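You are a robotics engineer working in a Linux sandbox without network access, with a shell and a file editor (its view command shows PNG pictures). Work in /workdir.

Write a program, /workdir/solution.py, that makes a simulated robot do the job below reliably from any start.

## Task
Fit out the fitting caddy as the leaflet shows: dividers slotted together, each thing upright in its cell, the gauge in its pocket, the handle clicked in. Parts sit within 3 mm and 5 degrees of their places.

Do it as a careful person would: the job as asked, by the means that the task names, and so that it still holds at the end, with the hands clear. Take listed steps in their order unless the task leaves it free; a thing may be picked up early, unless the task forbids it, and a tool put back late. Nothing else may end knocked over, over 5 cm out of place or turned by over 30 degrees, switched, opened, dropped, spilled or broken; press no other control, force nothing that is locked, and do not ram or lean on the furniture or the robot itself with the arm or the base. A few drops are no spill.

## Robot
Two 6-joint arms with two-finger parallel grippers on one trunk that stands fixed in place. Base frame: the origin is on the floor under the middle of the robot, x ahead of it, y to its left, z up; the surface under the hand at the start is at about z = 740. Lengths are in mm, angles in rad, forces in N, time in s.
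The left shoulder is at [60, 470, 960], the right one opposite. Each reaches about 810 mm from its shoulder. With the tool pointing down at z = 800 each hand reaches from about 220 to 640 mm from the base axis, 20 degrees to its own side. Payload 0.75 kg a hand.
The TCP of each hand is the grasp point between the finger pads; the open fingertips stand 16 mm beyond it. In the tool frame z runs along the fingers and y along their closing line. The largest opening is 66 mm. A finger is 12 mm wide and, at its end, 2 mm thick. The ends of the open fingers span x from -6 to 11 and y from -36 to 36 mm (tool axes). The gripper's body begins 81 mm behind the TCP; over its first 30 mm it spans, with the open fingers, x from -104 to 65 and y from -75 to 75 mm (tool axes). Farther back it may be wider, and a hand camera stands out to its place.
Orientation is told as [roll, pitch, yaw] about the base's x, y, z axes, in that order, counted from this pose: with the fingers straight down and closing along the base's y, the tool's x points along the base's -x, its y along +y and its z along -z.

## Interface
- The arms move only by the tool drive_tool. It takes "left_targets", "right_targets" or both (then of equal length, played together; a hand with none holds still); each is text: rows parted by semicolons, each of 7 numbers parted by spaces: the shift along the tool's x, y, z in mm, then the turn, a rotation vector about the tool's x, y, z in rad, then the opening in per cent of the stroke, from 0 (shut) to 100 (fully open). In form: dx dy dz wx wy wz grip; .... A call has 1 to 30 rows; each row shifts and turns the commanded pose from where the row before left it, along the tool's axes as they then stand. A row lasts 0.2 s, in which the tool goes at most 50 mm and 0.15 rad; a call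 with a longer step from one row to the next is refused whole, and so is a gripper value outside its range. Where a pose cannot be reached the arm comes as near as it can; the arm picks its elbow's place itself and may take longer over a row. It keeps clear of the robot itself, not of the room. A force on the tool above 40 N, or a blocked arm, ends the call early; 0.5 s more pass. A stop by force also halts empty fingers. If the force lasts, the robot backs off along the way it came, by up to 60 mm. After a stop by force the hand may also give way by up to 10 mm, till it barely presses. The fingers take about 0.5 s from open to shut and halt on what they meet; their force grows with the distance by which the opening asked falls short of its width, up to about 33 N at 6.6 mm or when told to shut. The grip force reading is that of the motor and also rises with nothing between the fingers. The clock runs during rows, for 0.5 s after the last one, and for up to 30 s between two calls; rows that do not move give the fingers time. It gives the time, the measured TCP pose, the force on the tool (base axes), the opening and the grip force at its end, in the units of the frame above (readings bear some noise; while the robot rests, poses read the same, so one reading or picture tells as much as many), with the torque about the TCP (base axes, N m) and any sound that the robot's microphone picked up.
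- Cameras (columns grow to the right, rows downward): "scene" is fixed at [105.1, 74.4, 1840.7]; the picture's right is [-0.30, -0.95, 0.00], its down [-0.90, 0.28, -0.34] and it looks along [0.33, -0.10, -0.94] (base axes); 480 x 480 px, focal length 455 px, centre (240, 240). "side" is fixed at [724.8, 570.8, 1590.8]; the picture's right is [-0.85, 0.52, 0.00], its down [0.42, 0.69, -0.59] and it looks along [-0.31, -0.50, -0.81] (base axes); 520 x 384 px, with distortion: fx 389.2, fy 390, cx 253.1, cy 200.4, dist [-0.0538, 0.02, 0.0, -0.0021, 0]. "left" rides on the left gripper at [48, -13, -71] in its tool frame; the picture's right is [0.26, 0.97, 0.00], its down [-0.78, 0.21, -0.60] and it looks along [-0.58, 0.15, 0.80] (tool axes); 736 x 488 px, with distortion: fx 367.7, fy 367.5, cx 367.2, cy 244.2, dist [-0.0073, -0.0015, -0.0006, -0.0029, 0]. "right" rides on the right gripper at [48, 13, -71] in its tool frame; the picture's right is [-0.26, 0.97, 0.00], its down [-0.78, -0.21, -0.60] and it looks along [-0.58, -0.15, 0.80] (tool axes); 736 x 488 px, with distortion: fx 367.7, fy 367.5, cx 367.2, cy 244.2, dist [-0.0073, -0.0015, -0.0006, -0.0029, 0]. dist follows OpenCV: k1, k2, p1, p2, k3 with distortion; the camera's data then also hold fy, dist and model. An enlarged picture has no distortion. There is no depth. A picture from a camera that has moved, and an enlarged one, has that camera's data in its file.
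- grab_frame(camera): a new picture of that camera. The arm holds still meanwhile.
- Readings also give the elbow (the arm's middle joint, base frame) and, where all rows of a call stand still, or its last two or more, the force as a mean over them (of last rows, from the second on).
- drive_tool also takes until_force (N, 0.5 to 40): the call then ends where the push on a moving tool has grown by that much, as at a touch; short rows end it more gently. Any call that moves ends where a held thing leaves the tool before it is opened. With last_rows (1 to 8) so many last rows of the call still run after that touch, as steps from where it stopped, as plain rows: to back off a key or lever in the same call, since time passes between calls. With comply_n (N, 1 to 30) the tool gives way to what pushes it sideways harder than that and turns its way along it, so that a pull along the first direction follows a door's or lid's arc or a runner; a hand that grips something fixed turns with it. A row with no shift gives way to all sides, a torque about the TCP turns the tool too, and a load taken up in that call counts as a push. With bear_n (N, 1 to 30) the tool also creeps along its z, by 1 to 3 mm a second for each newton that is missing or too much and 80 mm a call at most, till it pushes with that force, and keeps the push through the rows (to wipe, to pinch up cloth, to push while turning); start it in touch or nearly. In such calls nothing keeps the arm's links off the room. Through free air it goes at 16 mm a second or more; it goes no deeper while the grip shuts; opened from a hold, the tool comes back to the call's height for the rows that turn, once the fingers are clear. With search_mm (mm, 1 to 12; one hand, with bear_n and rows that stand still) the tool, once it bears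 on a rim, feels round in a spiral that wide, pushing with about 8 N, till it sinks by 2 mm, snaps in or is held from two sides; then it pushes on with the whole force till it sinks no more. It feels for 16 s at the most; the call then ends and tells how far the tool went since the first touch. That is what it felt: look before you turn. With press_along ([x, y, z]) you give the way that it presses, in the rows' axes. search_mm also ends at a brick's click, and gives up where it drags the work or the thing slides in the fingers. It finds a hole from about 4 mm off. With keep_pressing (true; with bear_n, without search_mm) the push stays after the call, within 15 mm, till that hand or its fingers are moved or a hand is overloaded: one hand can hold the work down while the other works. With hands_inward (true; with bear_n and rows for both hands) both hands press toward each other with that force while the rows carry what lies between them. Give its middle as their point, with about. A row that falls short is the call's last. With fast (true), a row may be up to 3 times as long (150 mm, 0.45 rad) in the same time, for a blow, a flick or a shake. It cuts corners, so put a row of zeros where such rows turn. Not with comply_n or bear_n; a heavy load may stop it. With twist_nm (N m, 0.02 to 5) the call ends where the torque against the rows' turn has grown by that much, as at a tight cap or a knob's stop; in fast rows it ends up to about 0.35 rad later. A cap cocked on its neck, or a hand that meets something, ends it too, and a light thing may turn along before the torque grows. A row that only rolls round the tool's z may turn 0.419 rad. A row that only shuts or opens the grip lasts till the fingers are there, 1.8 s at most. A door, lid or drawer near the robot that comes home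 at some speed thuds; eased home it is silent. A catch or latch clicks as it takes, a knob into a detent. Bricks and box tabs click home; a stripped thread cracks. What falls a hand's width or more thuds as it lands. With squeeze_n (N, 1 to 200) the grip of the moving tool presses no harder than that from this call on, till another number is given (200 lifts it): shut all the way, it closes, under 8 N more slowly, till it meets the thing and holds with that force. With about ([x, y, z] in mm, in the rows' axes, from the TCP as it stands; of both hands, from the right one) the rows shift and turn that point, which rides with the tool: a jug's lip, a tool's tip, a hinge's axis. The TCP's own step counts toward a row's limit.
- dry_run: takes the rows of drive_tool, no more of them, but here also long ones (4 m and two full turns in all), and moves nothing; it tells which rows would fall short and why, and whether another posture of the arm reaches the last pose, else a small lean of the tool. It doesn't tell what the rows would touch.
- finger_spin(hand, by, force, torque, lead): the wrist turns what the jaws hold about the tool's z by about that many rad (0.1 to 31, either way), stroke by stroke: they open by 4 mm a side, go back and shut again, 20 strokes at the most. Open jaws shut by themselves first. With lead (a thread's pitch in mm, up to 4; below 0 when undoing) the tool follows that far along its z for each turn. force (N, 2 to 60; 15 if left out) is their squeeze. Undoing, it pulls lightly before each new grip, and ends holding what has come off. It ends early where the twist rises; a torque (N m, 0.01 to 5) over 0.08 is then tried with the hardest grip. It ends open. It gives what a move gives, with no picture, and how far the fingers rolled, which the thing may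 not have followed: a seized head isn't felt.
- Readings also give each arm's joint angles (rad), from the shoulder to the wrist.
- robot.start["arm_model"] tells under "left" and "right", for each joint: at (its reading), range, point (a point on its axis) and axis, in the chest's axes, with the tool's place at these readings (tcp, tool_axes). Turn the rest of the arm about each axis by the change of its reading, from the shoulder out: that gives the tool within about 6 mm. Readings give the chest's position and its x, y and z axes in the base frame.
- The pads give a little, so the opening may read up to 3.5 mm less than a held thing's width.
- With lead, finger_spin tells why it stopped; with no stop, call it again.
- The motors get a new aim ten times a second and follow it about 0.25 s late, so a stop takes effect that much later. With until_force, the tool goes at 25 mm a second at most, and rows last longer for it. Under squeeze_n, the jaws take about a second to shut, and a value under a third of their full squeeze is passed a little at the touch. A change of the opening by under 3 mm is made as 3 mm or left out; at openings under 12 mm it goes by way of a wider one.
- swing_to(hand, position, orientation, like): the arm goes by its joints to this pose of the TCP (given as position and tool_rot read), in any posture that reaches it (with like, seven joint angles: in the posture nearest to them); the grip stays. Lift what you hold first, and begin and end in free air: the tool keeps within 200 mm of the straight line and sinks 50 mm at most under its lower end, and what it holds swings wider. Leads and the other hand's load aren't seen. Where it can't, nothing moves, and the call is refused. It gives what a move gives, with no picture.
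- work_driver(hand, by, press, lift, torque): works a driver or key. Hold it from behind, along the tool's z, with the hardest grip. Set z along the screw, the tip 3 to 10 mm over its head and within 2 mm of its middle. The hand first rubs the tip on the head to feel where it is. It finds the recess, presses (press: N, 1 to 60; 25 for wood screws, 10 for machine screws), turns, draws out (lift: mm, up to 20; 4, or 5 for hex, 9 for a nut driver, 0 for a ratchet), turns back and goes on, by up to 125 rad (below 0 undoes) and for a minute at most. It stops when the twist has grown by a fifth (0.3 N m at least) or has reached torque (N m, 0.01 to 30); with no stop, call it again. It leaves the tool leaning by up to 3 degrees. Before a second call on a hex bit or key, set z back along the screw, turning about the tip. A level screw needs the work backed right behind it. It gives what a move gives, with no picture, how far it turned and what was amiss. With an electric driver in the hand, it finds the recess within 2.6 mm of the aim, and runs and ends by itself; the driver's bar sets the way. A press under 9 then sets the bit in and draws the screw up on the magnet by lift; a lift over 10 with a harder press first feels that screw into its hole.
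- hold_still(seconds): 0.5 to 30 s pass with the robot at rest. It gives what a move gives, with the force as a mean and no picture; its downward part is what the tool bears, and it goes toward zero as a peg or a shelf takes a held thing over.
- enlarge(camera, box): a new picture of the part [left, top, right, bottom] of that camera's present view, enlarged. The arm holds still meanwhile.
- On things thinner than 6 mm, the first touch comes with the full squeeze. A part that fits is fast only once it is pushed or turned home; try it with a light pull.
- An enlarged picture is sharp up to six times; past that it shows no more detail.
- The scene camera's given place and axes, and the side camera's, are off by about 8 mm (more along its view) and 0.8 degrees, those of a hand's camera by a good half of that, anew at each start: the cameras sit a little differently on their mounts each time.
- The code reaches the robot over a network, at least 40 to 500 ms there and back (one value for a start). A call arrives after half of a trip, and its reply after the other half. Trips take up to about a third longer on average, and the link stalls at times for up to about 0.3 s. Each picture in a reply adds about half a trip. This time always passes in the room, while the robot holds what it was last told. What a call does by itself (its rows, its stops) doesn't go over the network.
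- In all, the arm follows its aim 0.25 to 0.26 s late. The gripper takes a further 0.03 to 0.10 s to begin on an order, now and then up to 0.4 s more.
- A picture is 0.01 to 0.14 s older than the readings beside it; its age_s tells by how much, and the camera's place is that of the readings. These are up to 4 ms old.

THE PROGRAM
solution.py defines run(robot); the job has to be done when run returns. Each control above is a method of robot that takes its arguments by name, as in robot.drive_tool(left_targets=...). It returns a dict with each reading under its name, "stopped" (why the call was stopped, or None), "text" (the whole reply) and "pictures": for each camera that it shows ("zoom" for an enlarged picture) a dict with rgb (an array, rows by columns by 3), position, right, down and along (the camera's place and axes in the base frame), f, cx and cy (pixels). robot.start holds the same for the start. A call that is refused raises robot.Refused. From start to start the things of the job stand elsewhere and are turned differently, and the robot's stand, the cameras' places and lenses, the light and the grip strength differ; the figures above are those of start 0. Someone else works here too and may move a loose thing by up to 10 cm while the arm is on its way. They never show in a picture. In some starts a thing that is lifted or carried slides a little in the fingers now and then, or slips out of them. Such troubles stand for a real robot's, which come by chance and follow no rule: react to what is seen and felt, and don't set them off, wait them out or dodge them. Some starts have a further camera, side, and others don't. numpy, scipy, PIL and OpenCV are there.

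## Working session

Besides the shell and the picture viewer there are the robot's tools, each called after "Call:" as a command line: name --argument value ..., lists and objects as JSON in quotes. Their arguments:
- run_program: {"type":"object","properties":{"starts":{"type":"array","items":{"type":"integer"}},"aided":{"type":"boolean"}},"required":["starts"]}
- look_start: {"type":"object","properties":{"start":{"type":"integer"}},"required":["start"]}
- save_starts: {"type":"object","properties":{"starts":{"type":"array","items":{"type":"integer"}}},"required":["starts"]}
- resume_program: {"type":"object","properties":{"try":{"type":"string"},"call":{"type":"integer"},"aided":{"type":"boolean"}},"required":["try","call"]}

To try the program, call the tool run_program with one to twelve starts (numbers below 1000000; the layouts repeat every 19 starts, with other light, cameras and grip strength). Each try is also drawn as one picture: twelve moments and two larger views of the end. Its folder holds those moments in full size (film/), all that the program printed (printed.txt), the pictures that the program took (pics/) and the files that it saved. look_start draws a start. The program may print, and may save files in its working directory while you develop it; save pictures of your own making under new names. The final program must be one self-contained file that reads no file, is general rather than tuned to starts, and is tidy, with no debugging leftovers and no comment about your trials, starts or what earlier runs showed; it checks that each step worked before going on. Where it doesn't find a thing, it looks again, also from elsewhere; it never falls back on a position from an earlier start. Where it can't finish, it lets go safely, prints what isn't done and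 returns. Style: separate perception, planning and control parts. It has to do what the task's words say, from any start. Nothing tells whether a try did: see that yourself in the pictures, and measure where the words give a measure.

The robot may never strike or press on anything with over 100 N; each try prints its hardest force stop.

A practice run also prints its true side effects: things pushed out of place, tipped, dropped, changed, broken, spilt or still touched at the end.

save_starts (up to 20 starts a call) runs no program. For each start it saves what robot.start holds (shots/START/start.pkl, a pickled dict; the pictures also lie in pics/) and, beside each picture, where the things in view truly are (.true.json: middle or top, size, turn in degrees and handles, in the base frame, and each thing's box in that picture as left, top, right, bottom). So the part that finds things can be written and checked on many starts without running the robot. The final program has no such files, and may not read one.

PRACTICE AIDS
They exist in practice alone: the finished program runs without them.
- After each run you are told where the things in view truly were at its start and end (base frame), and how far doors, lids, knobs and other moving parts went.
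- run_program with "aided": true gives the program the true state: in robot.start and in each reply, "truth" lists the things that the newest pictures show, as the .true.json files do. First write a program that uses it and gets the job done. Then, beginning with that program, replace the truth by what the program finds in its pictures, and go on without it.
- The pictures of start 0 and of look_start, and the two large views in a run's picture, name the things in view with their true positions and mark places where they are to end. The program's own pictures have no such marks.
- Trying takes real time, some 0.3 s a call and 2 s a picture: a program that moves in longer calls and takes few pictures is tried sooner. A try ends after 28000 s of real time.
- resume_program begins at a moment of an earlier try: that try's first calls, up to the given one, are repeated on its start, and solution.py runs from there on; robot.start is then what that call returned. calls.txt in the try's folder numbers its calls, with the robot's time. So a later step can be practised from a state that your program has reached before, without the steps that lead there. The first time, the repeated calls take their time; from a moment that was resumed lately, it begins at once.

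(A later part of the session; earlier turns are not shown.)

```bash
cd /workdir; wc -l lib/*.py; cat lib/job.py
```

```text
   188 lib/arm.py
    90 lib/base.py
    78 lib/dbg.py
    50 lib/dev.py
   168 lib/eyes.py
   126 lib/find.py
   291 lib/fit.py
   131 lib/geom.py
   322 lib/job.py
   131 lib/kin.py
   159 lib/parts.py
   283 lib/plan.py
    40 lib/rec.py
   154 lib/solids.py
  2211 total
from plan import *

# ======================================================================================
# The job: skills made of looking, planning and moving, and the order in which they are used.
# ======================================================================================

HOVER = 45.0
SCOUTED = [(x, y) for y in (0, 220, 440) for x in (330, 560)]      # on an arm's own side


def misplacement(part, goal):
    """The twist from the nearest twin of the goal to the part, in that twin's axes."""
    local = inv(goal) @ part.T
    yaw = yaw_of(local)
    twin = upright(0, 0, 0, yaw - (wrap(yaw, part.period) if part.period else 0))
    return twist_between(np.eye(4), inv(twin) @ local)


class Skills:
    def __init__(self, robot):
        self.link, self.kit = Link(robot), Kit()
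        self.arms = [Arm(self.link, name) for name in ('left', 'right')]
        self.eyes = Eyes(self.link, self.kit, self.arms)
        self.planner = Planner(self.kit, self.eyes)

    def parking(self, arm):
        return arm.kinematics.inverse(leaning(-0.5 * arm.side, 0, (170, 475 * arm.side, 1120)))

    def park(self, arm):
        if abs(arm.q - self.parking(arm)).max() > 0.1:
            self.travel(arm, self.parking(arm))

    def travel(self, arm, goal):
        other = self.planner.other(arm)
        free = self.planner.apart(arm, goal, arm.hand_at(goal), (other.hand, other.limbs)) > 60
        legs = self.planner.route(arm, goal) if free else None
        if legs is None and not other.held and abs(other.q - self.parking(other)).max() > 0.1:
            way_out = self.planner.route(other, self.parking(other))
            if way_out is not None:
                other.run(way_out)
                legs = self.planner.route(arm, goal)
        if legs is None:
            raise Trouble(f'no free way for the {arm.name} hand')
        arm.run(legs)

    def see(self, arm, part, observer=None, loose=1.0):
        if arm.held is part:
            freedom = spread([1, 0.4, 1], [1, 1.2, 0.7], arm.hand.T[:3, :3], arm.hand.p - part.p)
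        else:
            freedom = freedom_at_rest(part)
        if not self.eyes.look(arm, part, observer, loose * freedom):
            raise Trouble(f'the {part.name} is not where it should be')

    def grasp(self, arm, part, grip):
        """Look at the part from above, put the fingers round it, look again, and shut them."""
        arm.opening = STROKE
        self.travel(arm, arm.joints_for(shift(0, 0, HOVER) @ part.T @ grip))
        self.see(arm, part)
        arm.opening = self.planner.opening(arm, part, part.T @ grip, part.play[0])
        arm.glide(shift(0, 0, 25) @ part.T @ grip)
        if not arm.lower(part.T @ grip):
            raise Trouble(f'the fingers landed on something at the {part.name}')
        for _ in range(3):
            arm.settle(arm.joints_for(part.T @ grip), [PADS], 1.3, 3)
            self.see(arm, part, loose=0.6)
            if norm(apply(arm.hand.T, PADS) - apply(part.T @ grip, PADS)) < 2.2:
                break
        arm.set_opening(0, part.squeeze)
        if not arm.grips(part):
            raise Trouble(f'the fingers did not shut on the {part.name}')

    def take(self, arm, part, grip):
        self.grasp(arm, part, grip)
        part.ride(arm.hand)
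        # The fingers have centred the part, and turned it flat between them.
        part.set_local(nudged(inv(grip), twist_between(inv(grip), part.local) * [1, 0, 1, 0, 1, 0]))
        arm.held = part
        arm.rise(HOVER)

    def let_go(self, arm, support):
        part, arm.held = arm.held, None
        part.ride(support)
        arm.set_opening(self.planner.opening(arm, part, arm.hand.T, 20))

    def slide_rack(self, distance):
        """Slide the rack along itself, by the plate in it that is easiest to reach."""
        rack = self.kit.rack
        way, plate = min(((self.planner.cheapest(plate, plate.T, None), plate) for plate in self.eyes.family(rack)[1:]),
                         key=lambda option: option[0].cost + option[1].p[0] / 100)
        if way.arm is None:
            raise Trouble('the rack is out of reach')
        plate.T, arm = way.start, way.arm
        self.grasp(arm, plate, way.grip)
        rack.ride(arm.hand)
        try:
            arm.glide(shift(*(distance * rack.T[:3, 1] + 1.5 * Z)) @ arm.hand.T, 4.0, False)
        finally:
            rack.ride(None)
            rack.T = upright(*rack.p[:2], TABLE, yaw_of(rack.T))
        arm.set_opening(plate.width + plate.play[0])
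        arm.rise(HOVER)
        self.see(arm, rack, loose=2.0)

    def bring(self, arm, part, T):
        """Carry the held part to T, and have the other hand watch; tell that hand, if it can."""
        self.travel(arm, arm.joints_for(T @ inv(part.local)))
        observer = self.planner.other(arm)
        view = self.planner.viewpoint(observer, part, shift(0, 0, TABLE + FLOOR - T[2, 3]) @ T)
        if view is None:
            return None
        if view is not observer.q:
            observer.opening = STROKE
            self.travel(observer, view)
        return observer

    def set_down(self, arm, part, support, place):
        """Stand a thing at its place in the caddy, or (with no support) on the table."""
        def goal():
            return support.T @ place if support else place

        def hand_for(height):
            return shift(0, 0, height) @ goal() @ inv(part.local)

        foot = [part.local[:3, 3]]
        observer = self.bring(arm, part, shift(0, 0, 65 if support else 40) @ goal())
        self.see(arm, part, observer, 2.0)
        arm.glide(hand_for(36))
        arm.settle(arm.joints_for(hand_for(36)), foot, 2.0, 2)
        if not arm.lower(hand_for(5)):
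            raise Trouble(f'the {part.name} caught on something')
        self.see(arm, part, observer)
        for _ in range(5):
            if support:
                arm.settle(arm.joints_for(hand_for(5)), foot, 0.8, 4)
            arm.glide(hand_for(-1), 3.0, False)
            self.see(arm, part, observer)
            miss = misplacement(part, goal())
            if not support or (norm(miss[:2]) < 1.5 and abs(miss[5]) < 2.5 * DEG):
                break
            arm.glide(hand_for(5), 3.0)
        self.let_go(arm, support)
        part.T = upright(*part.p[:2], goal()[2, 3], yaw_of(part.T))
        arm.rise(HOVER)
        self.see(arm, part, observer)

    def slot_in(self, arm, part, place):
        """Put a plate or the handle in by one end first. That end gropes for its slot short of its
        place and is pushed home, which lines up the other; this sways a little as it comes down."""
        caddy = self.kit.caddy
        end = np.sign((arm.kinematics.shoulder - caddy.p) @ (caddy.T @ place)[:3, 0])
        tips = np.array([[end * part.tip, 0, 0], [-end * part.tip, 0, 0]])

        def part_at(height, slant, along, aside=0.0, sway=0.0):
            tip = tips[0] + [end * along, aside, RIM + height - place[2, 3]]
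            return caddy.T @ place @ pose(turn((Y * end * slant + Z * sway) / (2 * part.tip)), tip) @ shift(*-tips[0])

        def hand_for(*stage):
            return part_at(*stage) @ inv(part.local)

        def measure(loose=1.0):
            """For both ends: how far they are along the slot, beside it, and above the rim."""
            self.see(arm, part, observer, loose)
            return (apply(inv(caddy.T @ place) @ part.T, tips) - tips) * [end, 1, 1] + [0, 0, place[2, 3] - RIM]

        def move_through(stages):
            arm.trace(between(arm.hand.T, hand_for(*stages[0]), 1.5) + [hand_for(*stage) for stage in stages[1:]])

        observer = self.bring(arm, part, part_at(40, 9, 0))
        ends = measure(2.0)
        for _ in range(10):
            if ends[:, 2].max() < -2.5:
                break
            if ends[0, 2] < -2.5:
                sways = 2.0 * np.sin(np.arange(14) * np.pi / 2) * (np.arange(14) < 12)
                move_through(np.c_[np.linspace((-5, 9, part.setback, 0), (-11, 2, part.setback, 0), 14), sways])
            else:
                above = (4, 9, -part.setback)
                arm.glide(hand_for(*above))
                for _ in range(3):
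                    arm.settle(arm.joints_for(hand_for(*above)), apply(part.local, tips), 0.7)
                    if abs(measure()[:, :2] - [-part.setback, 0]).max() < 1.1:
                        break
                stages = np.linspace((0, 9, -part.setback, 0), (-6, 10, -part.setback, 0), 22)
                phase = np.arange(18) * 2 * np.pi / 4.5
                stages[2:20, 2:] += np.c_[np.cos(phase), np.sin(phase)] * np.linspace(0.3, 1, 18)[:, None] * part.groping
                move_through(stages)
            ends = measure()
        else:
            raise Trouble(f'the {part.name} does not go in')
        arm.lower(hand_for(place[2, 3] - RIM - 1.5, 0, 0), False)
        measure()
        if part is self.kit.handle:
            self.press(arm, part, measure)
        self.let_go(arm, caddy)
        arm.rise(HOVER)
        self.see(arm, part, observer, 2.0)


class Job(Skills):
    def __init__(self, robot):
        super().__init__(robot)
        self.rack_drawn = 0.0

    def survey(self):
        for arm in self.arms:
            arm.swing(self.parking(arm))
            self.eyes.calibrate(arm)
        views = self.eyes.overhead_views()
        self.eyes.find(views)
        self.eyes.level_overhead(views)
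        self.eyes.register()
        if self.eyes.missing():
            self.review()
        self.planner.table = ConvexHull(np.vstack([corners(part)[:, :2] for part in self.eyes.standing()]))

    def review(self):
        """Get the arms out of the way and look at everything anew: from above, and for what is
        still missing then, through the hands' cameras."""
        for arm in self.arms:
            self.park(arm)
        views = self.eyes.overhead_views()
        self.eyes.confirm(views)
        self.eyes.find(views, toppled=True)
        for arm in self.arms:
            for x, y in SCOUTED:
                view = self.eyes.missing() and self.planner.overview(arm, np.array([x, y * arm.side, TABLE]))
                if len(view if view is not None else ()):
                    arm.opening = STROKE
                    self.travel(arm, view)
                    view = self.eyes.view(arm.name)
                    self.eyes.locate(arm, view, np.linalg.cholesky(arm.doubt))
                    self.eyes.find([view], toppled=True)
            self.park(arm)

    def in_place(self, part):
        if part.parent is not self.kit.caddy or part not in self.eyes.known:
            return False
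        miss = misplacement(part, self.kit.caddy.T @ part.place)
        return norm(miss[:3]) < 2.2 and norm(miss[3:]) < 4 * DEG

    def move_part(self, part):
        """One carry: to the part's place, or to a spot from where it gets there better."""
        if part.parent is self.kit.rack:
            distance = self.planner.rack_slide(part)
            if distance:
                self.rack_drawn += distance
                self.slide_rack(distance)
        way, direct = self.planner.next_transfer(part)
        if way.arm is None:
            raise Trouble(f'the {part.name} is out of reach')
        part.T, place = way.start, inv(self.kit.caddy.T) @ way.goal
        self.take(way.arm, part, way.grip)
        if not direct:
            self.set_down(way.arm, part, None, way.goal)
        else:
            self.place(way.arm, part, place)

    def place(self, arm, part, place):
        if part in self.kit.things:
            self.set_down(arm, part, self.kit.caddy, place)
        else:
            self.slot_in(arm, part, place)

    def recover(self, part):
        """After trouble: get the hands free, and find out where everything is."""
        for arm in self.arms:
            if arm.held and not arm.grips(arm.held):
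                self.eyes.forget(arm.held)
                arm.held.ride(None)
                arm.held = None
            if not arm.held and arm.opening < 1:
                arm.set_opening(arm.gap + 10)
            if arm.hand.p[2] < TABLE + 100:
                arm.rise(HOVER)
        self.review()

    def fit_part(self, part):
        for _ in range(6):
            if self.in_place(part):
                return
            try:
                holder = next((arm for arm in self.arms if arm.held is part), None)
                if holder:
                    self.place(holder, part, self.planner.nearest_place(holder, part))
                elif part not in self.eyes.known:
                    raise Trouble(f'the {part.name} was not found')
                elif not self.eyes.glance():
                    self.review()
                else:
                    self.move_part(part)
            except Trouble as trouble:
                print(f'Trying again: {trouble}.')
                self.recover(part)

    def inspect(self):
        watchers = []
        for arm in self.arms:
            self.park(arm)
        for arm in self.arms:
            view = self.planner.overview(arm, self.kit.caddy.p + 40 * Z)
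            if view is not None:
                arm.opening = STROKE
                self.travel(arm, view)
                watchers.append(arm)
        for part in self.eyes.inspect(watchers):
            self.eyes.forget(part)
            part.ride(None)

    def work(self):
        kit = self.kit
        for part in kit.dividers:
            self.fit_part(part)
        if abs(self.rack_drawn) > 30:
            self.slide_rack(-self.rack_drawn)
        for part in kit.things:
            self.fit_part(part)
        self.inspect()
        for part in kit.steps:
            self.fit_part(part)
        self.inspect()
        for arm in self.arms:
            self.park(arm)
```

```bash
cd /workdir; cat lib/arm.py; cat lib/dbg.py
```

```text
from kin import *

# ======================================================================================
# Control: moving an arm and its fingers.
# ======================================================================================

STROKE = 66.0


class Trouble(Exception):
    """A step did not go as planned."""


class Stopped(Trouble):
    """The robot ended a move early."""


class Link:
    """The robot, with its latest readings."""

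    def __init__(self, robot):
        self.robot, self.reading = robot, robot.start

    def move(self, control, **arguments):
        try:
            self.reading = getattr(self.robot, control)(**arguments)
        except self.robot.Refused as refusal:
            raise Trouble(f'the robot refused a move: {refusal}') from refusal
        return self.reading['stopped']

    def picture(self, camera, box=None):
        if box is None:
            return self.robot.grab_frame(camera=camera)['pictures'][camera]
        return self.robot.enlarge(camera=camera, box=box)['pictures']['zoom']


class Arm:
    """`read` is the tool's pose by the motors, `aim` its commanded pose, and `hand` stands where
    it is believed to be. Goals are given as joint angles."""

    def __init__(self, link, name):
        self.link, self.name, self.side = link, name, 1 if name == 'left' else -1
        self.kinematics = Kinematics(link.reading['arm_model'][name], link.reading['chest position'])
        self.friction, self.error = Friction(self.kinematics), PoseError(self.kinematics)
        self.hand = Body(f'{name} hand', hand_solids(STROKE, self.side))
        self.limbs = Body(f'{name} arm', self.hand.solids)
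        self.refresh()
        self.camera = Frame(camera_pose(link.reading['pictures'][name]), self.hand)
        self.aim, self.aim_known = self.read, False
        self.opening, self.squeeze = STROKE, 200
        self.held = None

    def refresh(self):
        reading = self.link.reading
        R = Rotation.from_euler('xyz', reading[f'{self.name}_tool_rot']).as_matrix() @ DOWN
        self.read = pose(R, reading[f'{self.name}_position'])
        self.q = self.kinematics.inverse(self.read)
        self.gap, self.force = reading[f'{self.name}_finger_gap'], np.array(reading[f'{self.name}_ft_force'])
        twist, self.doubt = self.error.predict(self.q)
        self.hand.T = nudged(self.read, twist)
        self.hand.set_solids(hand_solids(round(2 * self.gap) / 2, self.side))
        self.limbs.set_solids(self.limb_solids(self.q))

    def limb_solids(self, q):
        points = self.kinematics.links(q)[1]
        reach = 30 * unit(points[WRIST] - points[ELBOW])
        return [Round(points[SHOULDER] - 60 * Z, points[ELBOW] + 30 * Z, 65, 50, 'robot', drawn=False),
                Round(points[ELBOW] - 2 * reach, points[WRIST] + reach, 50, 42, 'robot', drawn=False)]

    def sighted(self, doubt):
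        """Learn from where a picture has just put the hand."""
        self.error.add(self.q, twist_between(self.read, self.hand.T), doubt)
        self.doubt = self.error.predict(self.q)[1]

    def hand_at(self, q):
        return nudged(self.kinematics.forward(q), self.error.predict(q)[0])

    def joints_for(self, T):
        """The joint readings at which the hand truly is at T."""
        q = self.kinematics.inverse(T)
        for _ in range(3):
            q = self.kinematics.inverse(nudged(T, -self.error.predict(q)[0]))
        return q

    def swing(self, q):
        """Go by the joints, in free air; this also makes the commanded pose known."""
        command = self.friction.command(q, 0)
        aim = self.kinematics.forward(command)
        angles = Rotation.from_matrix(aim[:3, :3] @ DOWN).as_euler('xyz')
        stopped = self.link.move('swing_to', hand=self.name, position=aim[:3, 3].tolist(),
                                 orientation=angles.tolist(), like=np.insert(command, 2, 0).tolist())
        self.aim_known = True
        self.arrive(aim, stopped)

    def arrive(self, aim, stopped):
        self.refresh()
        self.aim = self.read if stopped else aim
        if stopped:
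            self.aim_known = False
            raise Stopped(f'the {self.name} arm was stopped: {stopped}')
        if self.held and not self.grips(self.held):
            raise Trouble(f'the {self.held.name} has left the fingers')

    def grips(self, part):
        """Whether the shut fingers stand as far apart as the part is wide."""
        return max(part.width - 6.5, 0.4 * part.width) < self.gap < part.width + 2.5

    def drive(self, commands, free=False, **options):
        """Send joint commands as rows, one to a row; `free` if the hand will touch nothing."""
        aims, last, start = [], self.aim, self.q
        for command in commands:
            twist = twist_between(last, self.kinematics.forward(command))
            count = int(max(norm(twist[:3]) / 48, norm(twist[3:]) / 0.145)) + 1
            aims += [nudged(last, twist * (k + 1) / count) for k in range(count)]
            last = aims[-1]
        for first in range(0, len(aims), 30):
            chunk = aims[first:first + 30]
            steps = [inv(a) @ b for a, b in zip([self.aim] + chunk, chunk)]
            rows = [[*step[:3, 3], *rotvec(step[:3, :3]), 100 * self.opening / STROKE] for step in steps]
            text = '; '.join(' '.join(f'{value:.6f}' for value in row) for row in rows)
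            self.arrive(chunk[-1], self.link.move('drive_tool', **{f'{self.name}_targets': text},
                                                  squeeze_n=self.squeeze, **options))
        if free and self.aim_known:
            self.friction.learn(start, commands, self.q)

    def follow(self, path, free):
        """Go through joint angles. The commands lead by what friction will take, and take that up
        before the move begins, so that the joints start together."""
        path, anchor = np.array(path), self.q
        band = self.friction.sag_and_band(anchor)[1]
        push = np.clip((self.kinematics.inverse(self.aim) - self.friction.command(anchor, 0)) / band, -1, 1)
        ahead = path[min(2, len(path) - 1)] - anchor
        push = np.where(abs(ahead) > 0.003, np.sign(ahead), push)
        commands = [self.friction.command(anchor, push)]
        for q in path:
            moved = abs(q - anchor) > 0.0015
            push, anchor = np.where(moved, np.sign(q - anchor), push), np.where(moved, q, anchor)
            commands.append(self.friction.command(anchor, push))
        self.drive(commands, free)

    def run(self, legs):
        """Travel the legs of a route, which ends in free air."""
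        for leg in legs:
            self.follow(leg[1:], True)
        if not self.aim_known:
            self.swing(legs[-1][-1] if legs else self.q)

    def trace(self, poses, free=False):
        """Take the hand through poses nearby, one to a row; tell how far it stays above the last."""
        start, end = self.q, self.joints_for(poses[-1])
        if norm(poses[-1][:3, 3] - self.hand.p) > 160 or self.kinematics.ease(end) < -0.15:
            raise Trouble(f'the {self.name} hand cannot go straight there')
        line = np.array([self.kinematics.inverse(T) for T in [self.hand.T, *poses]])
        self.follow((line + np.linspace(start - line[0], end - line[-1], len(line)))[1:], free)
        return self.hand.p[2] - poses[-1][2, 3]

    def glide(self, T, step=6.0, free=True):
        return self.trace(between(self.hand.T, T, step), free)

    def lower(self, T, free=True, stride=14.0):
        """Go down to T by stages, and stop where the hand is held up; tell whether it got there."""
        start, twist = self.hand.T, twist_between(self.hand.T, T)
        count = int(abs(twist[2]) / stride) + 1
        return all(self.glide(nudged(start, twist * (k + 1) / count), 4.0, free) < 6 for k in range(count))

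    def rise(self, height):
        self.glide(shift(0, 0, height) @ self.hand.T, 5.0)

    def settle(self, goal, points, tolerance, tries=5):
        """Rock the joints that stick off the goal, ever less, until the points (in the tool's frame)
        miss their places by less than the tolerance; heights count little."""
        T, J = self.kinematics.forward(goal), self.kinematics.jacobian(goal)
        effects = np.array([J[:3] - cross_matrix(T[:3, :3] @ p) @ J[3:] for p in points]) * [[1], [1], [0.3]]
        fading = np.linspace(1, 0, 13) * (-1) ** np.arange(13)
        for _ in range(tries):
            miss = goal - self.q
            if norm(effects @ miss, axis=1).max() < tolerance:
                break
            each = norm(effects, axis=1).max(0) * abs(miss)
            rocked = each > min(0.6 * tolerance, 0.7 * each.max())
            centre = self.friction.command(np.where(rocked, goal, self.q), 0)
            swing = rocked * np.sign(miss) * (self.friction.sag_and_band(goal)[1] * 1.3 + 0.003)
            self.drive([centre + share * swing for share in fading], True)
        return norm(effects @ (goal - self.q), axis=1).max()

    def set_opening(self, gap, squeeze=None):
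        self.opening, self.squeeze = float(np.clip(gap, 0, STROKE)), squeeze or self.squeeze
        self.drive([self.kinematics.inverse(self.aim)] * 3)
"""Development only."""
import os,sys;os.environ['OMP_NUM_THREADS']='1'
from job import *
from dev import draw,mont,time
import rec,pickle,traceback
S=np.array([1,1,1,57.3,57.3,57.3])
class Dev(Job):
    LIMIT=1800
    KEEP=('rack_drawn',)
    def __init__(s,robot):
        if not isinstance(robot,rec.Replay): robot=rec.Recorder(robot)
        super().__init__(robot);s.robot=robot;s.k=0;s.start_path=os.path.abspath('rec.pkl');os.makedirs('dbg',exist_ok=True);s.direct=True;s.grip=np.eye(4)
        nt=s.planner.next_transfer;pic=s.link.picture;s.pics=[];s.snap=True;s.t0=time.time()
        def picture(*a):
            if time.time()-s.t0>s.LIMIT: raise rec.End('watchdog')
            s.pics=s.pics[-9:]+[pic(*a)];return s.pics[-1]
        s.link.picture=picture
        def next_transfer(part):
            s.way,s.direct=way,direct=nt(part);g=way.grip
            if way.arm: print(part.name,way.arm.name,'direct' if direct else 'HANDOVER','cost %.1f lean %.0f x %.0f'%(way.cost,np.degrees(np.arccos(-g[2,2]))*np.sign(g[0,2]+1e-6),apply(g,PADS)[0]),'cpu %.0f t %.0f'%(time.process_time(),s.link.reading['t']),flush=True)
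            return way,direct
        s.planner.next_transfer=next_transfer
    def shot(s,tag):
        f=s.eyes.fit;s.k+=1
        cv2.imwrite('dbg/%03d.jpg'%s.k,np.hstack([cv2.resize(draw(f,v),(736,488)) for v in f.views]),[cv2.IMWRITE_JPEG_QUALITY,85])
        return '#%d c%d %s'%(s.k,s.robot.n,tag)
    def grasp(s,arm,part,grip): s.grip=grip;super().grasp(arm,part,grip)
    def see(s,arm,part,observer=None,loose=1.0):
        fr=sys._getframe(1);fr=fr.f_back if fr.f_code.co_name=='measure' else fr;tag=fr.f_code.co_name[:5]+str(fr.f_lineno)
        st=s.state();s.pics=[]
        try: super().see(arm,part,observer,loose)
        finally:
            s.debug(tag,arm,part);st.update(k=s.k,tag=tag,args=(arm.name,part.name,observer and observer.name,loose),pics=rec.pack({'pictures':dict(enumerate(s.pics))}),grip=s.grip)
            if s.snap: pickle.dump(st,open('looks.pkl','ab'))
    def debug(s,tag,arm,part):
        f=s.eyes.fit;o=s.shot(tag)+' sup '+'/'.join('%.2f'%f.support(part,v)[0] for v in f.views)+' all '+'/'.join('%.2f'%f.support(None,v)[0] for v in f.views)
        if part.place is None: print(' ',o);return
        goal=s.kit.caddy.T@part.place if s.direct else s.way.goal;P=shift(*apply(s.grip,PADS))
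        e=twist_between(np.eye(4),inv(part.T@s.grip)@arm.hand.T) if tag[:5]=='grasp' else misplacement(part,goal)
        if arm.held: o+=' gap %.1f sl %s'%(arm.gap,(twist_between(inv(s.grip)@P,part.local@P)*S).round(1))
        print(' ',o,(e*S).round(1),flush=True)
    def slide_rack(s,d): print('SLIDE RACK',d);super().slide_rack(d)
    def review(s):
        old={b:b.T for b in s.eyes.known};print('REVIEW c%d'%s.robot.n);super().review()
        for b in s.kit.parts:
            if b not in s.eyes.known: print('   missing',b.name)
            elif b.parent is None and (b not in old or norm(b.p-old[b][:3,3])>4): print('   found',b.name,b.p.round(),'tilt %.0f'%(tilt_of(b.T)/DEG),'moved',round(norm(b.p-old[b][:3,3])) if b in old else '?')
    def inspect(s):
        super().inspect();f=s.eyes.fit;print('INSPECT',s.shot(''),'caddy %.2f'%f.support(s.kit.caddy)[0])
        for p in s.kit.steps:
            if p in f.targets: print('   %-16s %.2f %4.0f'%(p.name,*f.support(p)),(misplacement(p,s.kit.caddy.T@p.place)*S).round(1),'' if s.in_place(p) else 'NOT IN PLACE')
    def fit_part(s,part):
        n=s.robot.n;super().fit_part(part)
        if s.robot.n>n: s.save()
    def press(s,arm,part,measure):
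        for d in (5,10,15,20):
            try: arm.glide(shift(0,0,-d)@arm.hand.T,3.0,False)
            except Stopped: pass
            print(arm.force,[l for l in s.link.reading.get('text','').splitlines() if not l.startswith(('left','right','chest','t:'))],[k for k in s.link.reading if not k.startswith(('left','right','chest'))]);measure()
    def state(s):
        return dict(parts={b.name:(b.T,b.parent.name if b.parent else None) for b in s.kit.parts},known=[b.name for b in s.eyes.known],overhead=s.eyes.overhead.T,table=s.planner.table,
            arms=[(a.camera.local,a.error.samples,a.friction.bias,a.aim,a.aim_known,a.opening,a.squeeze,a.held.name if a.held else None) for a in s.arms],
            reading={k:v for k,v in s.link.reading.items() if k!='pictures'},start=s.start_path,n=s.robot.n,extra={k:getattr(s,k) for k in s.KEEP})
    def save(s):
        pickle.dump(s.state(),open('state_%d.pkl'%s.robot.n,'wb'));print('  saved at call',s.robot.n)
def resumed(robot,path,cls=None):
    st=pickle.load(open('/workdir/runs/'+path,'rb')) if isinstance(path,str) else path
    J=(cls or Dev)(rec.Replay(st['start']));J.start_path=st['start'];J.link.reading=st['reading']
    if robot: J.robot=J.link.robot=robot if isinstance(robot,rec.Replay) else rec.Recorder(robot)
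    J.robot.n=st['n']
    by={b.name:b for b in J.kit.parts+[a.hand for a in J.arms]}
    for a,(cam,samples,bias,a.aim,a.aim_known,a.opening,a.squeeze,held) in zip(J.arms,st['arms']):
        a.friction.bias=bias*(abs(bias).max()<.1);a.camera.local=cam;a.error.samples=samples[:-1];a.error.add(*samples[-1][:3]);a.held=by.get(held);a.refresh()
    for b in J.kit.parts: b.parent=None;b.T=st['parts'][b.name][0]
    for b in J.kit.parts: b.ride(by.get(st['parts'][b.name][1]))
    J.eyes.known=[by[n] for n in st['known']];J.eyes.overhead.T=st['overhead'];J.planner.table=st['table']
    for k,v in st['extra'].items(): setattr(J,k,v)
    return J
```

```bash
cd /workdir; cat lib/eyes.py; cat lib/parts.py
```

```text
from arm import *

# ======================================================================================
# Perception 3: keeping track of the parts and the hands.
# ======================================================================================

PLATFORM = Body('platform', [box((-300, 180), (-640, 640), (700, 833), 'robot', drawn=False)])
TILES = [(x, y) for x in (370, 640) for y in (-450, -150, 150, 450)]
SURE = 0.3                              # the least credit at which a part counts as seen


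class Eyes:
    def __init__(self, link, kit, arms):
        self.link, self.kit, self.arms = link, kit, arms
        pictures = link.reading['pictures']
        self.overhead = Frame(camera_pose(pictures['scene']))
        cameras = {'scene': self.overhead, **{arm.name: arm.camera for arm in arms}}
        self.lenses = {name: View(pictures[name], frame) for name, frame in cameras.items()}
        self.robot = [PLATFORM] + [body for arm in arms for body in (arm.hand, arm.limbs)]
        self.known = []

    def view(self, camera, points=None):
        """A new picture, enlarged on the points if there are any, with the robot masked."""
        lens, box = self.lenses[camera], None
        if points is not None:
            pixels = lens.project(points)
            size = lens.size * np.clip((np.ptp(pixels, axis=0) / lens.size).max(), 1 / 6, 1)
            corner = np.clip((pixels.min(0) + pixels.max(0) - size) / 2, 0, lens.size - size)
            box = [int(value) for value in (*corner, *(corner + size))]
        view = View(self.link.picture(camera, box), lens.parent)
        if camera == 'scene':
            view.hide(self.robot, 0.012 * view.focal[0])
        else:
            view.hide([lens.parent.parent], 0.015 * view.focal[0])
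        return view

    def family(self, root):
        return [root] + [part for part in self.known if part.parent is root]

    def standing(self):
        """The parts that rest on the table."""
        return [part for part in self.known if part.parent is None]

    def forget(self, root):
        self.known = [part for part in self.known if root not in part.chain()]

    def missing(self):
        return [part for part in self.kit.parts if part.parent is None and part not in self.known]

    def overhead_views(self):
        square = 205 * np.array([X, Y, -X, -Y])
        return [self.view('scene')] + [self.view('scene', square + [x, y, TABLE]) for x, y in TILES]

    def find(self, views, toppled=False):
        """Search the views for the parts that are missing."""
        for root in self.missing():
            bodies = [root] + [part for part in self.kit.steps if part.parent is root]
            if search(bodies, views, self.known, root.rests if toppled else root.rests[:1]) > SURE:
                self.known += bodies

    def confirm(self, views, least_sight=0.2):
        """Follow small shifts of what stands on the table, and forget what has visibly gone."""
        for root in self.standing():
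            chosen, bodies = sharpest(views, apply(root.T, root.centre), 1 + (root.radius > 60)), self.family(root)
            fit = Fit(chosen, bodies, self.known, {root: spread(3, 8 if root.radius < 60 else 1.5)[:, FLAT]})
            sure = credit(fit.explore().refine(), bodies, np.nan, least_sight)
            if not sure > SURE:
                fit.undo()
            if sure < 0.75 * SURE:
                self.forget(root)

    def glance(self):
        """Whether the loose things, as far as they are in sight from above, are still where they were."""
        things = [part for part in self.standing() if part in self.kit.things]
        if things:
            view = self.view('scene', np.vstack([corners(part, 15) for part in things]))
            for thing in things:
                fit = Fit([view], [thing], self.known, {thing: spread(2.5, 3)[:, FLAT]}).refine((3.0, 1.5))
                sure = credit(fit, [thing], 1.0, 0.7)
                fit.undo()
                if sure < 0.6 * SURE:
                    return False
        return True

    def level_overhead(self, views):
        """Correct the overhead camera's height and tilt by the sizes and heights of the parts."""
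        free = {part: spread(30, 5)[:, FLAT] for part in self.standing()}
        free[self.overhead] = spread(15, 0.8)[:, 2:5]
        return Fit(views[1:], self.known, self.known, free).refine((2.5, 2.0, 1.1))

    def calibrate(self, arm):
        """Find how the camera sits on the hand, by the edges of the fingers."""
        view = View(self.link.picture(arm.name), arm.camera)
        return Fit([view], [arm.hand], [arm.hand], {arm.camera: spread(4, 0.25)}).explore().refine()

    def locate(self, arm, view, freedom):
        return Fit([view], self.known, self.known + self.robot, {arm.hand: freedom}).explore().refine()

    def register(self):
        """Find both hands in the overhead camera's map, and shift the map into the robot's frame."""
        fits = [self.locate(arm, self.view(arm.name), spread(14, 2.5)) for arm in self.arms]
        offset = np.mean([arm.read[:3, 3] - arm.hand.p for arm in self.arms], axis=0) * (X + Y)
        for frame in self.standing() + [self.overhead] + [arm.hand for arm in self.arms]:
            frame.T = shift(*offset) @ frame.T
        for arm, fit in zip(self.arms, fits):
            arm.sighted(fit.doubt(arm.hand))

    def look(self, arm, part, observer, freedom):
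        """See where the arm's hand and the part truly are, through its own camera and that of
        an observer. `freedom` is how far the part may be from where it is believed to be.
        Tell whether it was seen; if not, nothing is learnt."""
        watchers = [arm] + [observer] * (observer is not None)
        views = [self.view(arm.name)]
        if observer:
            views.append(self.view(observer.name, np.vstack([corners(body, 15) for body in (part, self.kit.caddy)])))
        others = [body for body in self.known if part not in body.chain()]
        free = {body: spread(1.5, 0.4 if body.radius > 60 else 3)[:, FLAT] for body in others
                if body.parent is None and any(view.faces(body) for view in views)}
        free.update({watcher.hand: np.linalg.cholesky(watcher.doubt) for watcher in watchers})
        free[part] = freedom
        trials = []
        for width in (1.0, 2.5):
            fit = Fit(views, self.known, self.known + self.robot, {frame: width * S for frame, S in free.items()})
            if observer:
                fit.explore([observer.hand], others)
            fit.explore([arm.hand]).explore([part]).refine()
            shares = [share for share, weight in (fit.support(part, view) for view in views) if weight > 8]
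            clarity = min(shares + [fit.support()[0]])
            trials.append((clarity + fit.support()[0] - 0.01 * width, fit, fit.state, fit.support()[0], fit.support(part)[0]))
            fit.undo()
            if clarity > SURE + 0.07:
                break
        _, fit, state, overall, own = max(trials, key=lambda trial: trial[0])
        self.fit = fit
        if overall < SURE or own < SURE * (0.6 if part.parent in (arm.hand, self.kit.caddy) else 1):
            return False
        fit.adopt(state)
        for watcher in watchers:
            watcher.sighted(fit.doubt(watcher.hand))
        return True

    def inspect(self, watchers):
        """Measure all that is in the caddy through these hands' cameras; tell what wasn't seen there."""
        caddy, inside = self.kit.caddy, self.family(self.kit.caddy)[1:]
        views = [self.view(arm.name, corners(caddy, 70)) for arm in watchers]
        free = {arm.hand: 1.5 * np.linalg.cholesky(arm.doubt) for arm in watchers}
        free.update({part: 1.5 * freedom_at_rest(part) for part in [caddy] + inside})
        fit = Fit(views, [caddy] + inside, self.known + self.robot, free)
        for frame in [arm.hand for arm in watchers] + inside:
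            fit.explore([frame])
        self.fit = fit.refine()
        return [part for part in inside if fit.support(part)[0] < 0.7 * SURE]


def freedom_at_rest(part):
    """How far a part may have shifted while it stood on the table, in a cell or in a slot."""
    if part.radius < 60 or part.parent is None:
        return spread(2, 2 if part.radius < 60 else 0.5)[:, FLAT]
    if part.parent.name == 'caddy':
        return spread([0.6, 0.5, 1], [1, 0.5, 0.3], part.T[:3, :3])
    return spread([1.5, 0.6, 0.3], [1.5, 0.2, 0.3], part.T[:3, :3])


def corners(part, margin=0.0):
    """The corners of the box around a part."""
    spans = [(-part.length / 2 - margin, part.length / 2 + margin), (-part.width / 2 - margin, part.width / 2 + margin),
             (0, part.height + margin)]
    return apply(part.T, list(itertools.product(*spans)))
from solids import *

# ======================================================================================
# The kit: colours and shapes of its parts, and where the leaflet puts them.
# Each part's frame lies in the middle of its foot, with x along its length.
# ======================================================================================

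COLOURS = dict(table=(140, 150, 165), robot=(45, 45, 48), finger=(48, 48, 52), walnut=(100, 76, 63),
               felt=(62, 95, 80), brass=(150, 120, 42), hole=(55, 36, 12), maple=(201, 184, 148),
               oak=(158, 122, 82), gauge=(76, 125, 198), beige=(197, 178, 147), black=(55, 54, 55),
               blue=(60, 80, 158), grey=(146, 153, 174), white=(210, 216, 212), red=(174, 60, 66),
               purple=(102, 72, 155), orange=(214, 124, 50), green=(72, 122, 88), pink=(223, 148, 186),
               yellow=(230, 201, 70), teal=(58, 143, 163), brown=(114, 90, 74), print=(150, 160, 155))

FLOOR, RIM = 6.0, 35.4                  # heights of the caddy's floor and walls
POCKET = 22.0                           # height of the pocket's floor
LONG_SLOTS, SHORT_SLOTS = (-26, 26), (-52, 0, 52)
SOCKET = 124.0                          # half the span of the handle's legs
BAR = 99.0                              # from the ends of the legs to the bar's axis


def comb(half_length, ys, low, high, cuts):
    """Corners of the teeth that remain of a strip along x between notches with chamfered mouths."""
    neck = high - np.copysign(2.7, high - low)
    teeth = []
    for a, b in zip((None, *cuts), (*cuts, None)):
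        outline = []
        for cut, side in ((a, 1), (b, -1)):
            if cut is None:
                outline += [(-side * half_length, low), (-side * half_length, high)]
            else:
                outline += [(cut + side * 2.55, low), (cut + side * 2.55, neck), (cut + side * 3.6, high)]
        teeth.append(np.array([(x, y, z) for x, z in outline for y in ys]))
    return teeth


def divider_solids(half_length, cuts, back, notch, mouth):
    return [box((-half_length, half_length), (-2, 2), (back, notch), 'maple')] + [
        Block(tooth, 'maple') for tooth in comb(half_length, (-2, 2), notch, mouth, cuts)]


def caddy_solids():
    solids = [box((-106, 106), (-80, 80), (0, FLOOR), 'felt', drawn=False)]
    cheek = [(2, POCKET), (2, 32.3), (3, 34.9), (5.1, 34.9), (5.1, POCKET)]
    for s in (-1, 1):
        solids += [box((-114, 114), (s * 80, s * 88), (0, RIM), 'walnut'),
                   box((s * 106, s * 114), (-80, 80), (0, RIM), 'walnut'),
                   box((s * 76.7, s * 79.2), (-95.1, -91.1), (POCKET, 35), 'brass'),
                   prism([(s * y - 93.1, z) for y, z in cheek], 0, (-79.2, 79.2), 'brass'),
                   *lathe([(9.95, 0), (9.95, 35.7)], 'brass', s * SOCKET), disc(4.3, 35.72, 'hole', s * SOCKET)]
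        solids += [Block(t, 'walnut') for t in comb(106, (s * 76, s * 80), FLOOR, RIM, SHORT_SLOTS)]
        solids += [Block(t[:, [1, 0, 2]], 'walnut') for t in comb(76, (s * 102.1, s * 106), FLOOR, RIM, LONG_SLOTS)]
    return solids + [box((-79.2, 79.2), (-98.2, -88), (0, POCKET), 'brass')]


def handle_solids():
    solids = [Round((-40, 0, BAR), (40, 0, BAR), 10.2, 10.2, 'walnut', rims=())]
    bend = [(SOCKET - 17.5 + 17.5 * np.cos(a), BAR - 17.5 + 17.5 * np.sin(a)) for a in np.linspace(0, np.pi / 2, 4)]
    path = [(SOCKET, 0), *bend, (49.7, BAR)]
    for s in (-1, 1):
        solids += [Round((s * a[0], 0, a[1]), (s * b[0], 0, b[1]), 3.67, 3.67, 'brass', rims=() if a[1] else (0,))
                   for a, b in zip(path, path[1:])]
        solids.append(Round((s * 40, 0, BAR), (s * 49.7, 0, BAR), 10.2, 7.7, 'walnut', rims=(1,)))
    return solids


def reel_solids(colour):
    return (lathe([(17, 0), (17, 4.2)], 'beige') + lathe([(15.5, 4.2), (15.5, 50.8)], colour)
            + lathe([(17, 50.8), (17, 55)], 'beige')
            + [disc(14.8, 55.02, colour), disc(4.6, 55.04, 'beige'), disc(3.2, 55.06, 'hole')])


def printing(radius, height):
    """The patch of a lid that bears lettering, and so has no one colour."""
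    return Round((0, 0, height), (0, 0, height + 0.1), radius, radius, 'print', drawn=False)


def pot_solids(colour, lid_radius, height):
    return (lathe([(18, 0), (18, height - 9)], colour) + lathe([(lid_radius, height - 9), (lid_radius, height)], colour)
            + [disc(16.2, height + 0.02, 'white'), disc(15, height + 0.04, colour), printing(8, height)])


@functools.lru_cache(maxsize=None)
def hand_solids(gap, side):
    """In the tool's frame: the fingers' blades, their carriages, then the rail, the motor and
    the two camera mounts. `side` is 1 for the left hand and -1 for the right."""
    blade = [(-1.1, 0, 15.9), (8.8, 0, 15.9), (-1.1, 1.4, 15.9), (8.8, 1.4, 15.9),
             (-22, 5.5, -45), (20.4, 6.7, -45), (-14, 27.6, -45), (21.2, 27.6, -45)]
    carriage = [(-22, 5.5, -45), (25, 6, -45), (-14, 28, -45), (25, 28, -45), (30, 7, -54), (30, 34, -54),
                (-34, 7, -81), (34, 7, -81), (-30, 42, -81), (34, 42, -81)]
    solids = [Block([(x, s * (y + gap / 2), z) for x, y, z in corners], material, drawn=False)
              for corners, material in ((blade, 'finger'), (carriage, 'robot')) for s in (-1, 1)]
    for solid in solids[:2]:
        solid.edges = solid.points[[[0, 1], [0, 4], [1, 5], [3, 7]]]
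    housing = [((-20, 28), (-75, 75), (-103, -81)), ((-34, 38), (-36, 36), (-225, -100)),
               ((-104, -25), (-32, 32), (-138, -103)), ((30, 65), (-13 * side - 12, -13 * side + 12), (-100, -79))]
    return solids + [box(*spans, 'robot', drawn=False) for spans in housing]


class Part(Body):
    """A body with its size, the turn after which it looks the same (0: round), and its place
    in the caddy's frame."""

    def __init__(self, name, solids, size, period, place=None):
        super().__init__(name, solids)
        self.length, self.width, self.height = size
        self.period, self.place = period, place
        self.grip_height, self.grip_places, self.grip_rolls = self.height - 8, (0,), (0,)
        self.play, self.squeeze = (18, 6), 14       # how much wider the fingers come and go; their force
        self.rests = [np.eye(4)]                    # the ways it may rest on the table


class Kit:
    """All parts; `steps` lists the loose ones in the leaflet's order."""

    def __init__(self):
        self.caddy = Part('caddy', caddy_solids(), (268, 196, RIM), 2 * np.pi)
        self.rack = Part('rack', [box((-45, 45), (-130, 130), (0, 13.6), 'oak')], (211, 260, 34), 2 * np.pi)
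        bosses = [solid for s in (-1, 1) for solid in lathe([(8.9, 5), (8.9, 22)], 'oak', s * SOCKET)]
        self.stand = Part('stand', [box((-135, 135), (-25, 25), (0, 5), 'oak'), *bosses], (270, 50, 5), np.pi)
        longs = [Part(f'long divider {i + 1}', divider_solids(105.5, SHORT_SLOTS, 0, 13.7, 28), (211, 4, 28), np.pi,
                      shift(0, y, FLOOR)) for i, y in enumerate(LONG_SLOTS)]
        shorts = [Part(f'short divider {i + 1}', divider_solids(79.5, LONG_SLOTS, 28, 14.3, 0), (159, 4, 28), np.pi,
                       upright(x, 0, FLOOR, np.pi / 2)) for i, x in enumerate(SHORT_SLOTS)]
        self.gauge = Part('gauge', [box((-75, 75), (-1.5, 1.5), (0, 32), 'gauge')], (150, 3, 32), np.pi, shift(0, -93.1, POCKET))
        self.handle = Part('handle', handle_solids(), (255, 20, BAR + 10), np.pi, shift(0, 0, FLOOR))
        reels = [(f'{colour} reel', reel_solids(colour), 34, 55) for colour in 'black blue grey white red purple'.split()]
        others = [
            ('needle case', lathe([(16.3, 0), (16.3, 34)], 'orange') + lathe([(17.5, 34), (17.5, 49), (13, 54.5), (4, 57)], 'orange'), 35, 57),
            ('button pot', pot_solids('green', 19, 48), 38, 48),
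            ('pincushion', lathe([(19.3, 0), (19.3, 23)], 'walnut')
             + lathe([(19.3, 23), (17.7, 33), (14.1, 41), (5, 46.5)], 'pink'), 38.6, 45),
            ('yellow pot', lathe([(18.8, 0), (18.8, 39), (16.4, 44)], 'yellow'), 37.6, 44),
            ('chalk box', [box((-18.7, 18.7), (-18.7, 18.7), (0, 47.5), 'teal'), printing(13, 47.5)], 37.4, 47.5),
            ('pin pot', pot_solids('brown', 18.6, 44), 37.2, 44)]
        cells = [shift(x, y, FLOOR) for y in (52, 0, -52) for x in (-78, -26, 26, 78)]
        self.things = [Part(name, solids, (width, width, height), np.pi / 2 * (name == 'chalk box'), cell)
                       for (name, solids, width, height), cell in zip(reels + others, cells)]
        self.dividers = longs + shorts
        for part in longs:
            part.grip_places = (-15, -36, 15)
        for part in shorts:
            part.grip_places = (0, -48)
        for part in self.dividers + [self.gauge]:
            part.play, part.squeeze, part.tip, part.setback = (32, 12), 200, part.length / 2, 1.5
            part.groping = (0, 1.5)
        self.gauge.grip_places, self.gauge.setback, self.gauge.groping = (0, -25), 4.0, (0, 2.5)
        self.handle.grip_height, self.handle.play, self.handle.tip, self.handle.setback = BAR, (26, 20), SOCKET, 0.0
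        self.handle.squeeze, self.handle.groping = 200, (2.2, 2.2)
        self.handle.grip_rolls = np.array([0, 15, -15, 30, -30, 42, -42, 54, -54]) * DEG
        self.things[8].grip_height = 34
        for thing in self.things:
            thing.rests.append(pose(turn(Y * np.pi / 2), (-thing.height / 2, 0, thing.width / 2)))
        self.plates = [self.gauge, shorts[0], longs[0], shorts[1], shorts[2], longs[1]]
        for slot, plate in enumerate(self.plates):
            plate.parent, plate.local = self.rack, shift(0, 42 * slot - 105, 6)
        self.handle.parent, self.handle.local = self.stand, shift(0, 0, 5)
        self.steps = self.dividers + self.things + [self.gauge, self.handle]
        self.parts = [self.caddy, self.rack, self.stand] + self.steps
```

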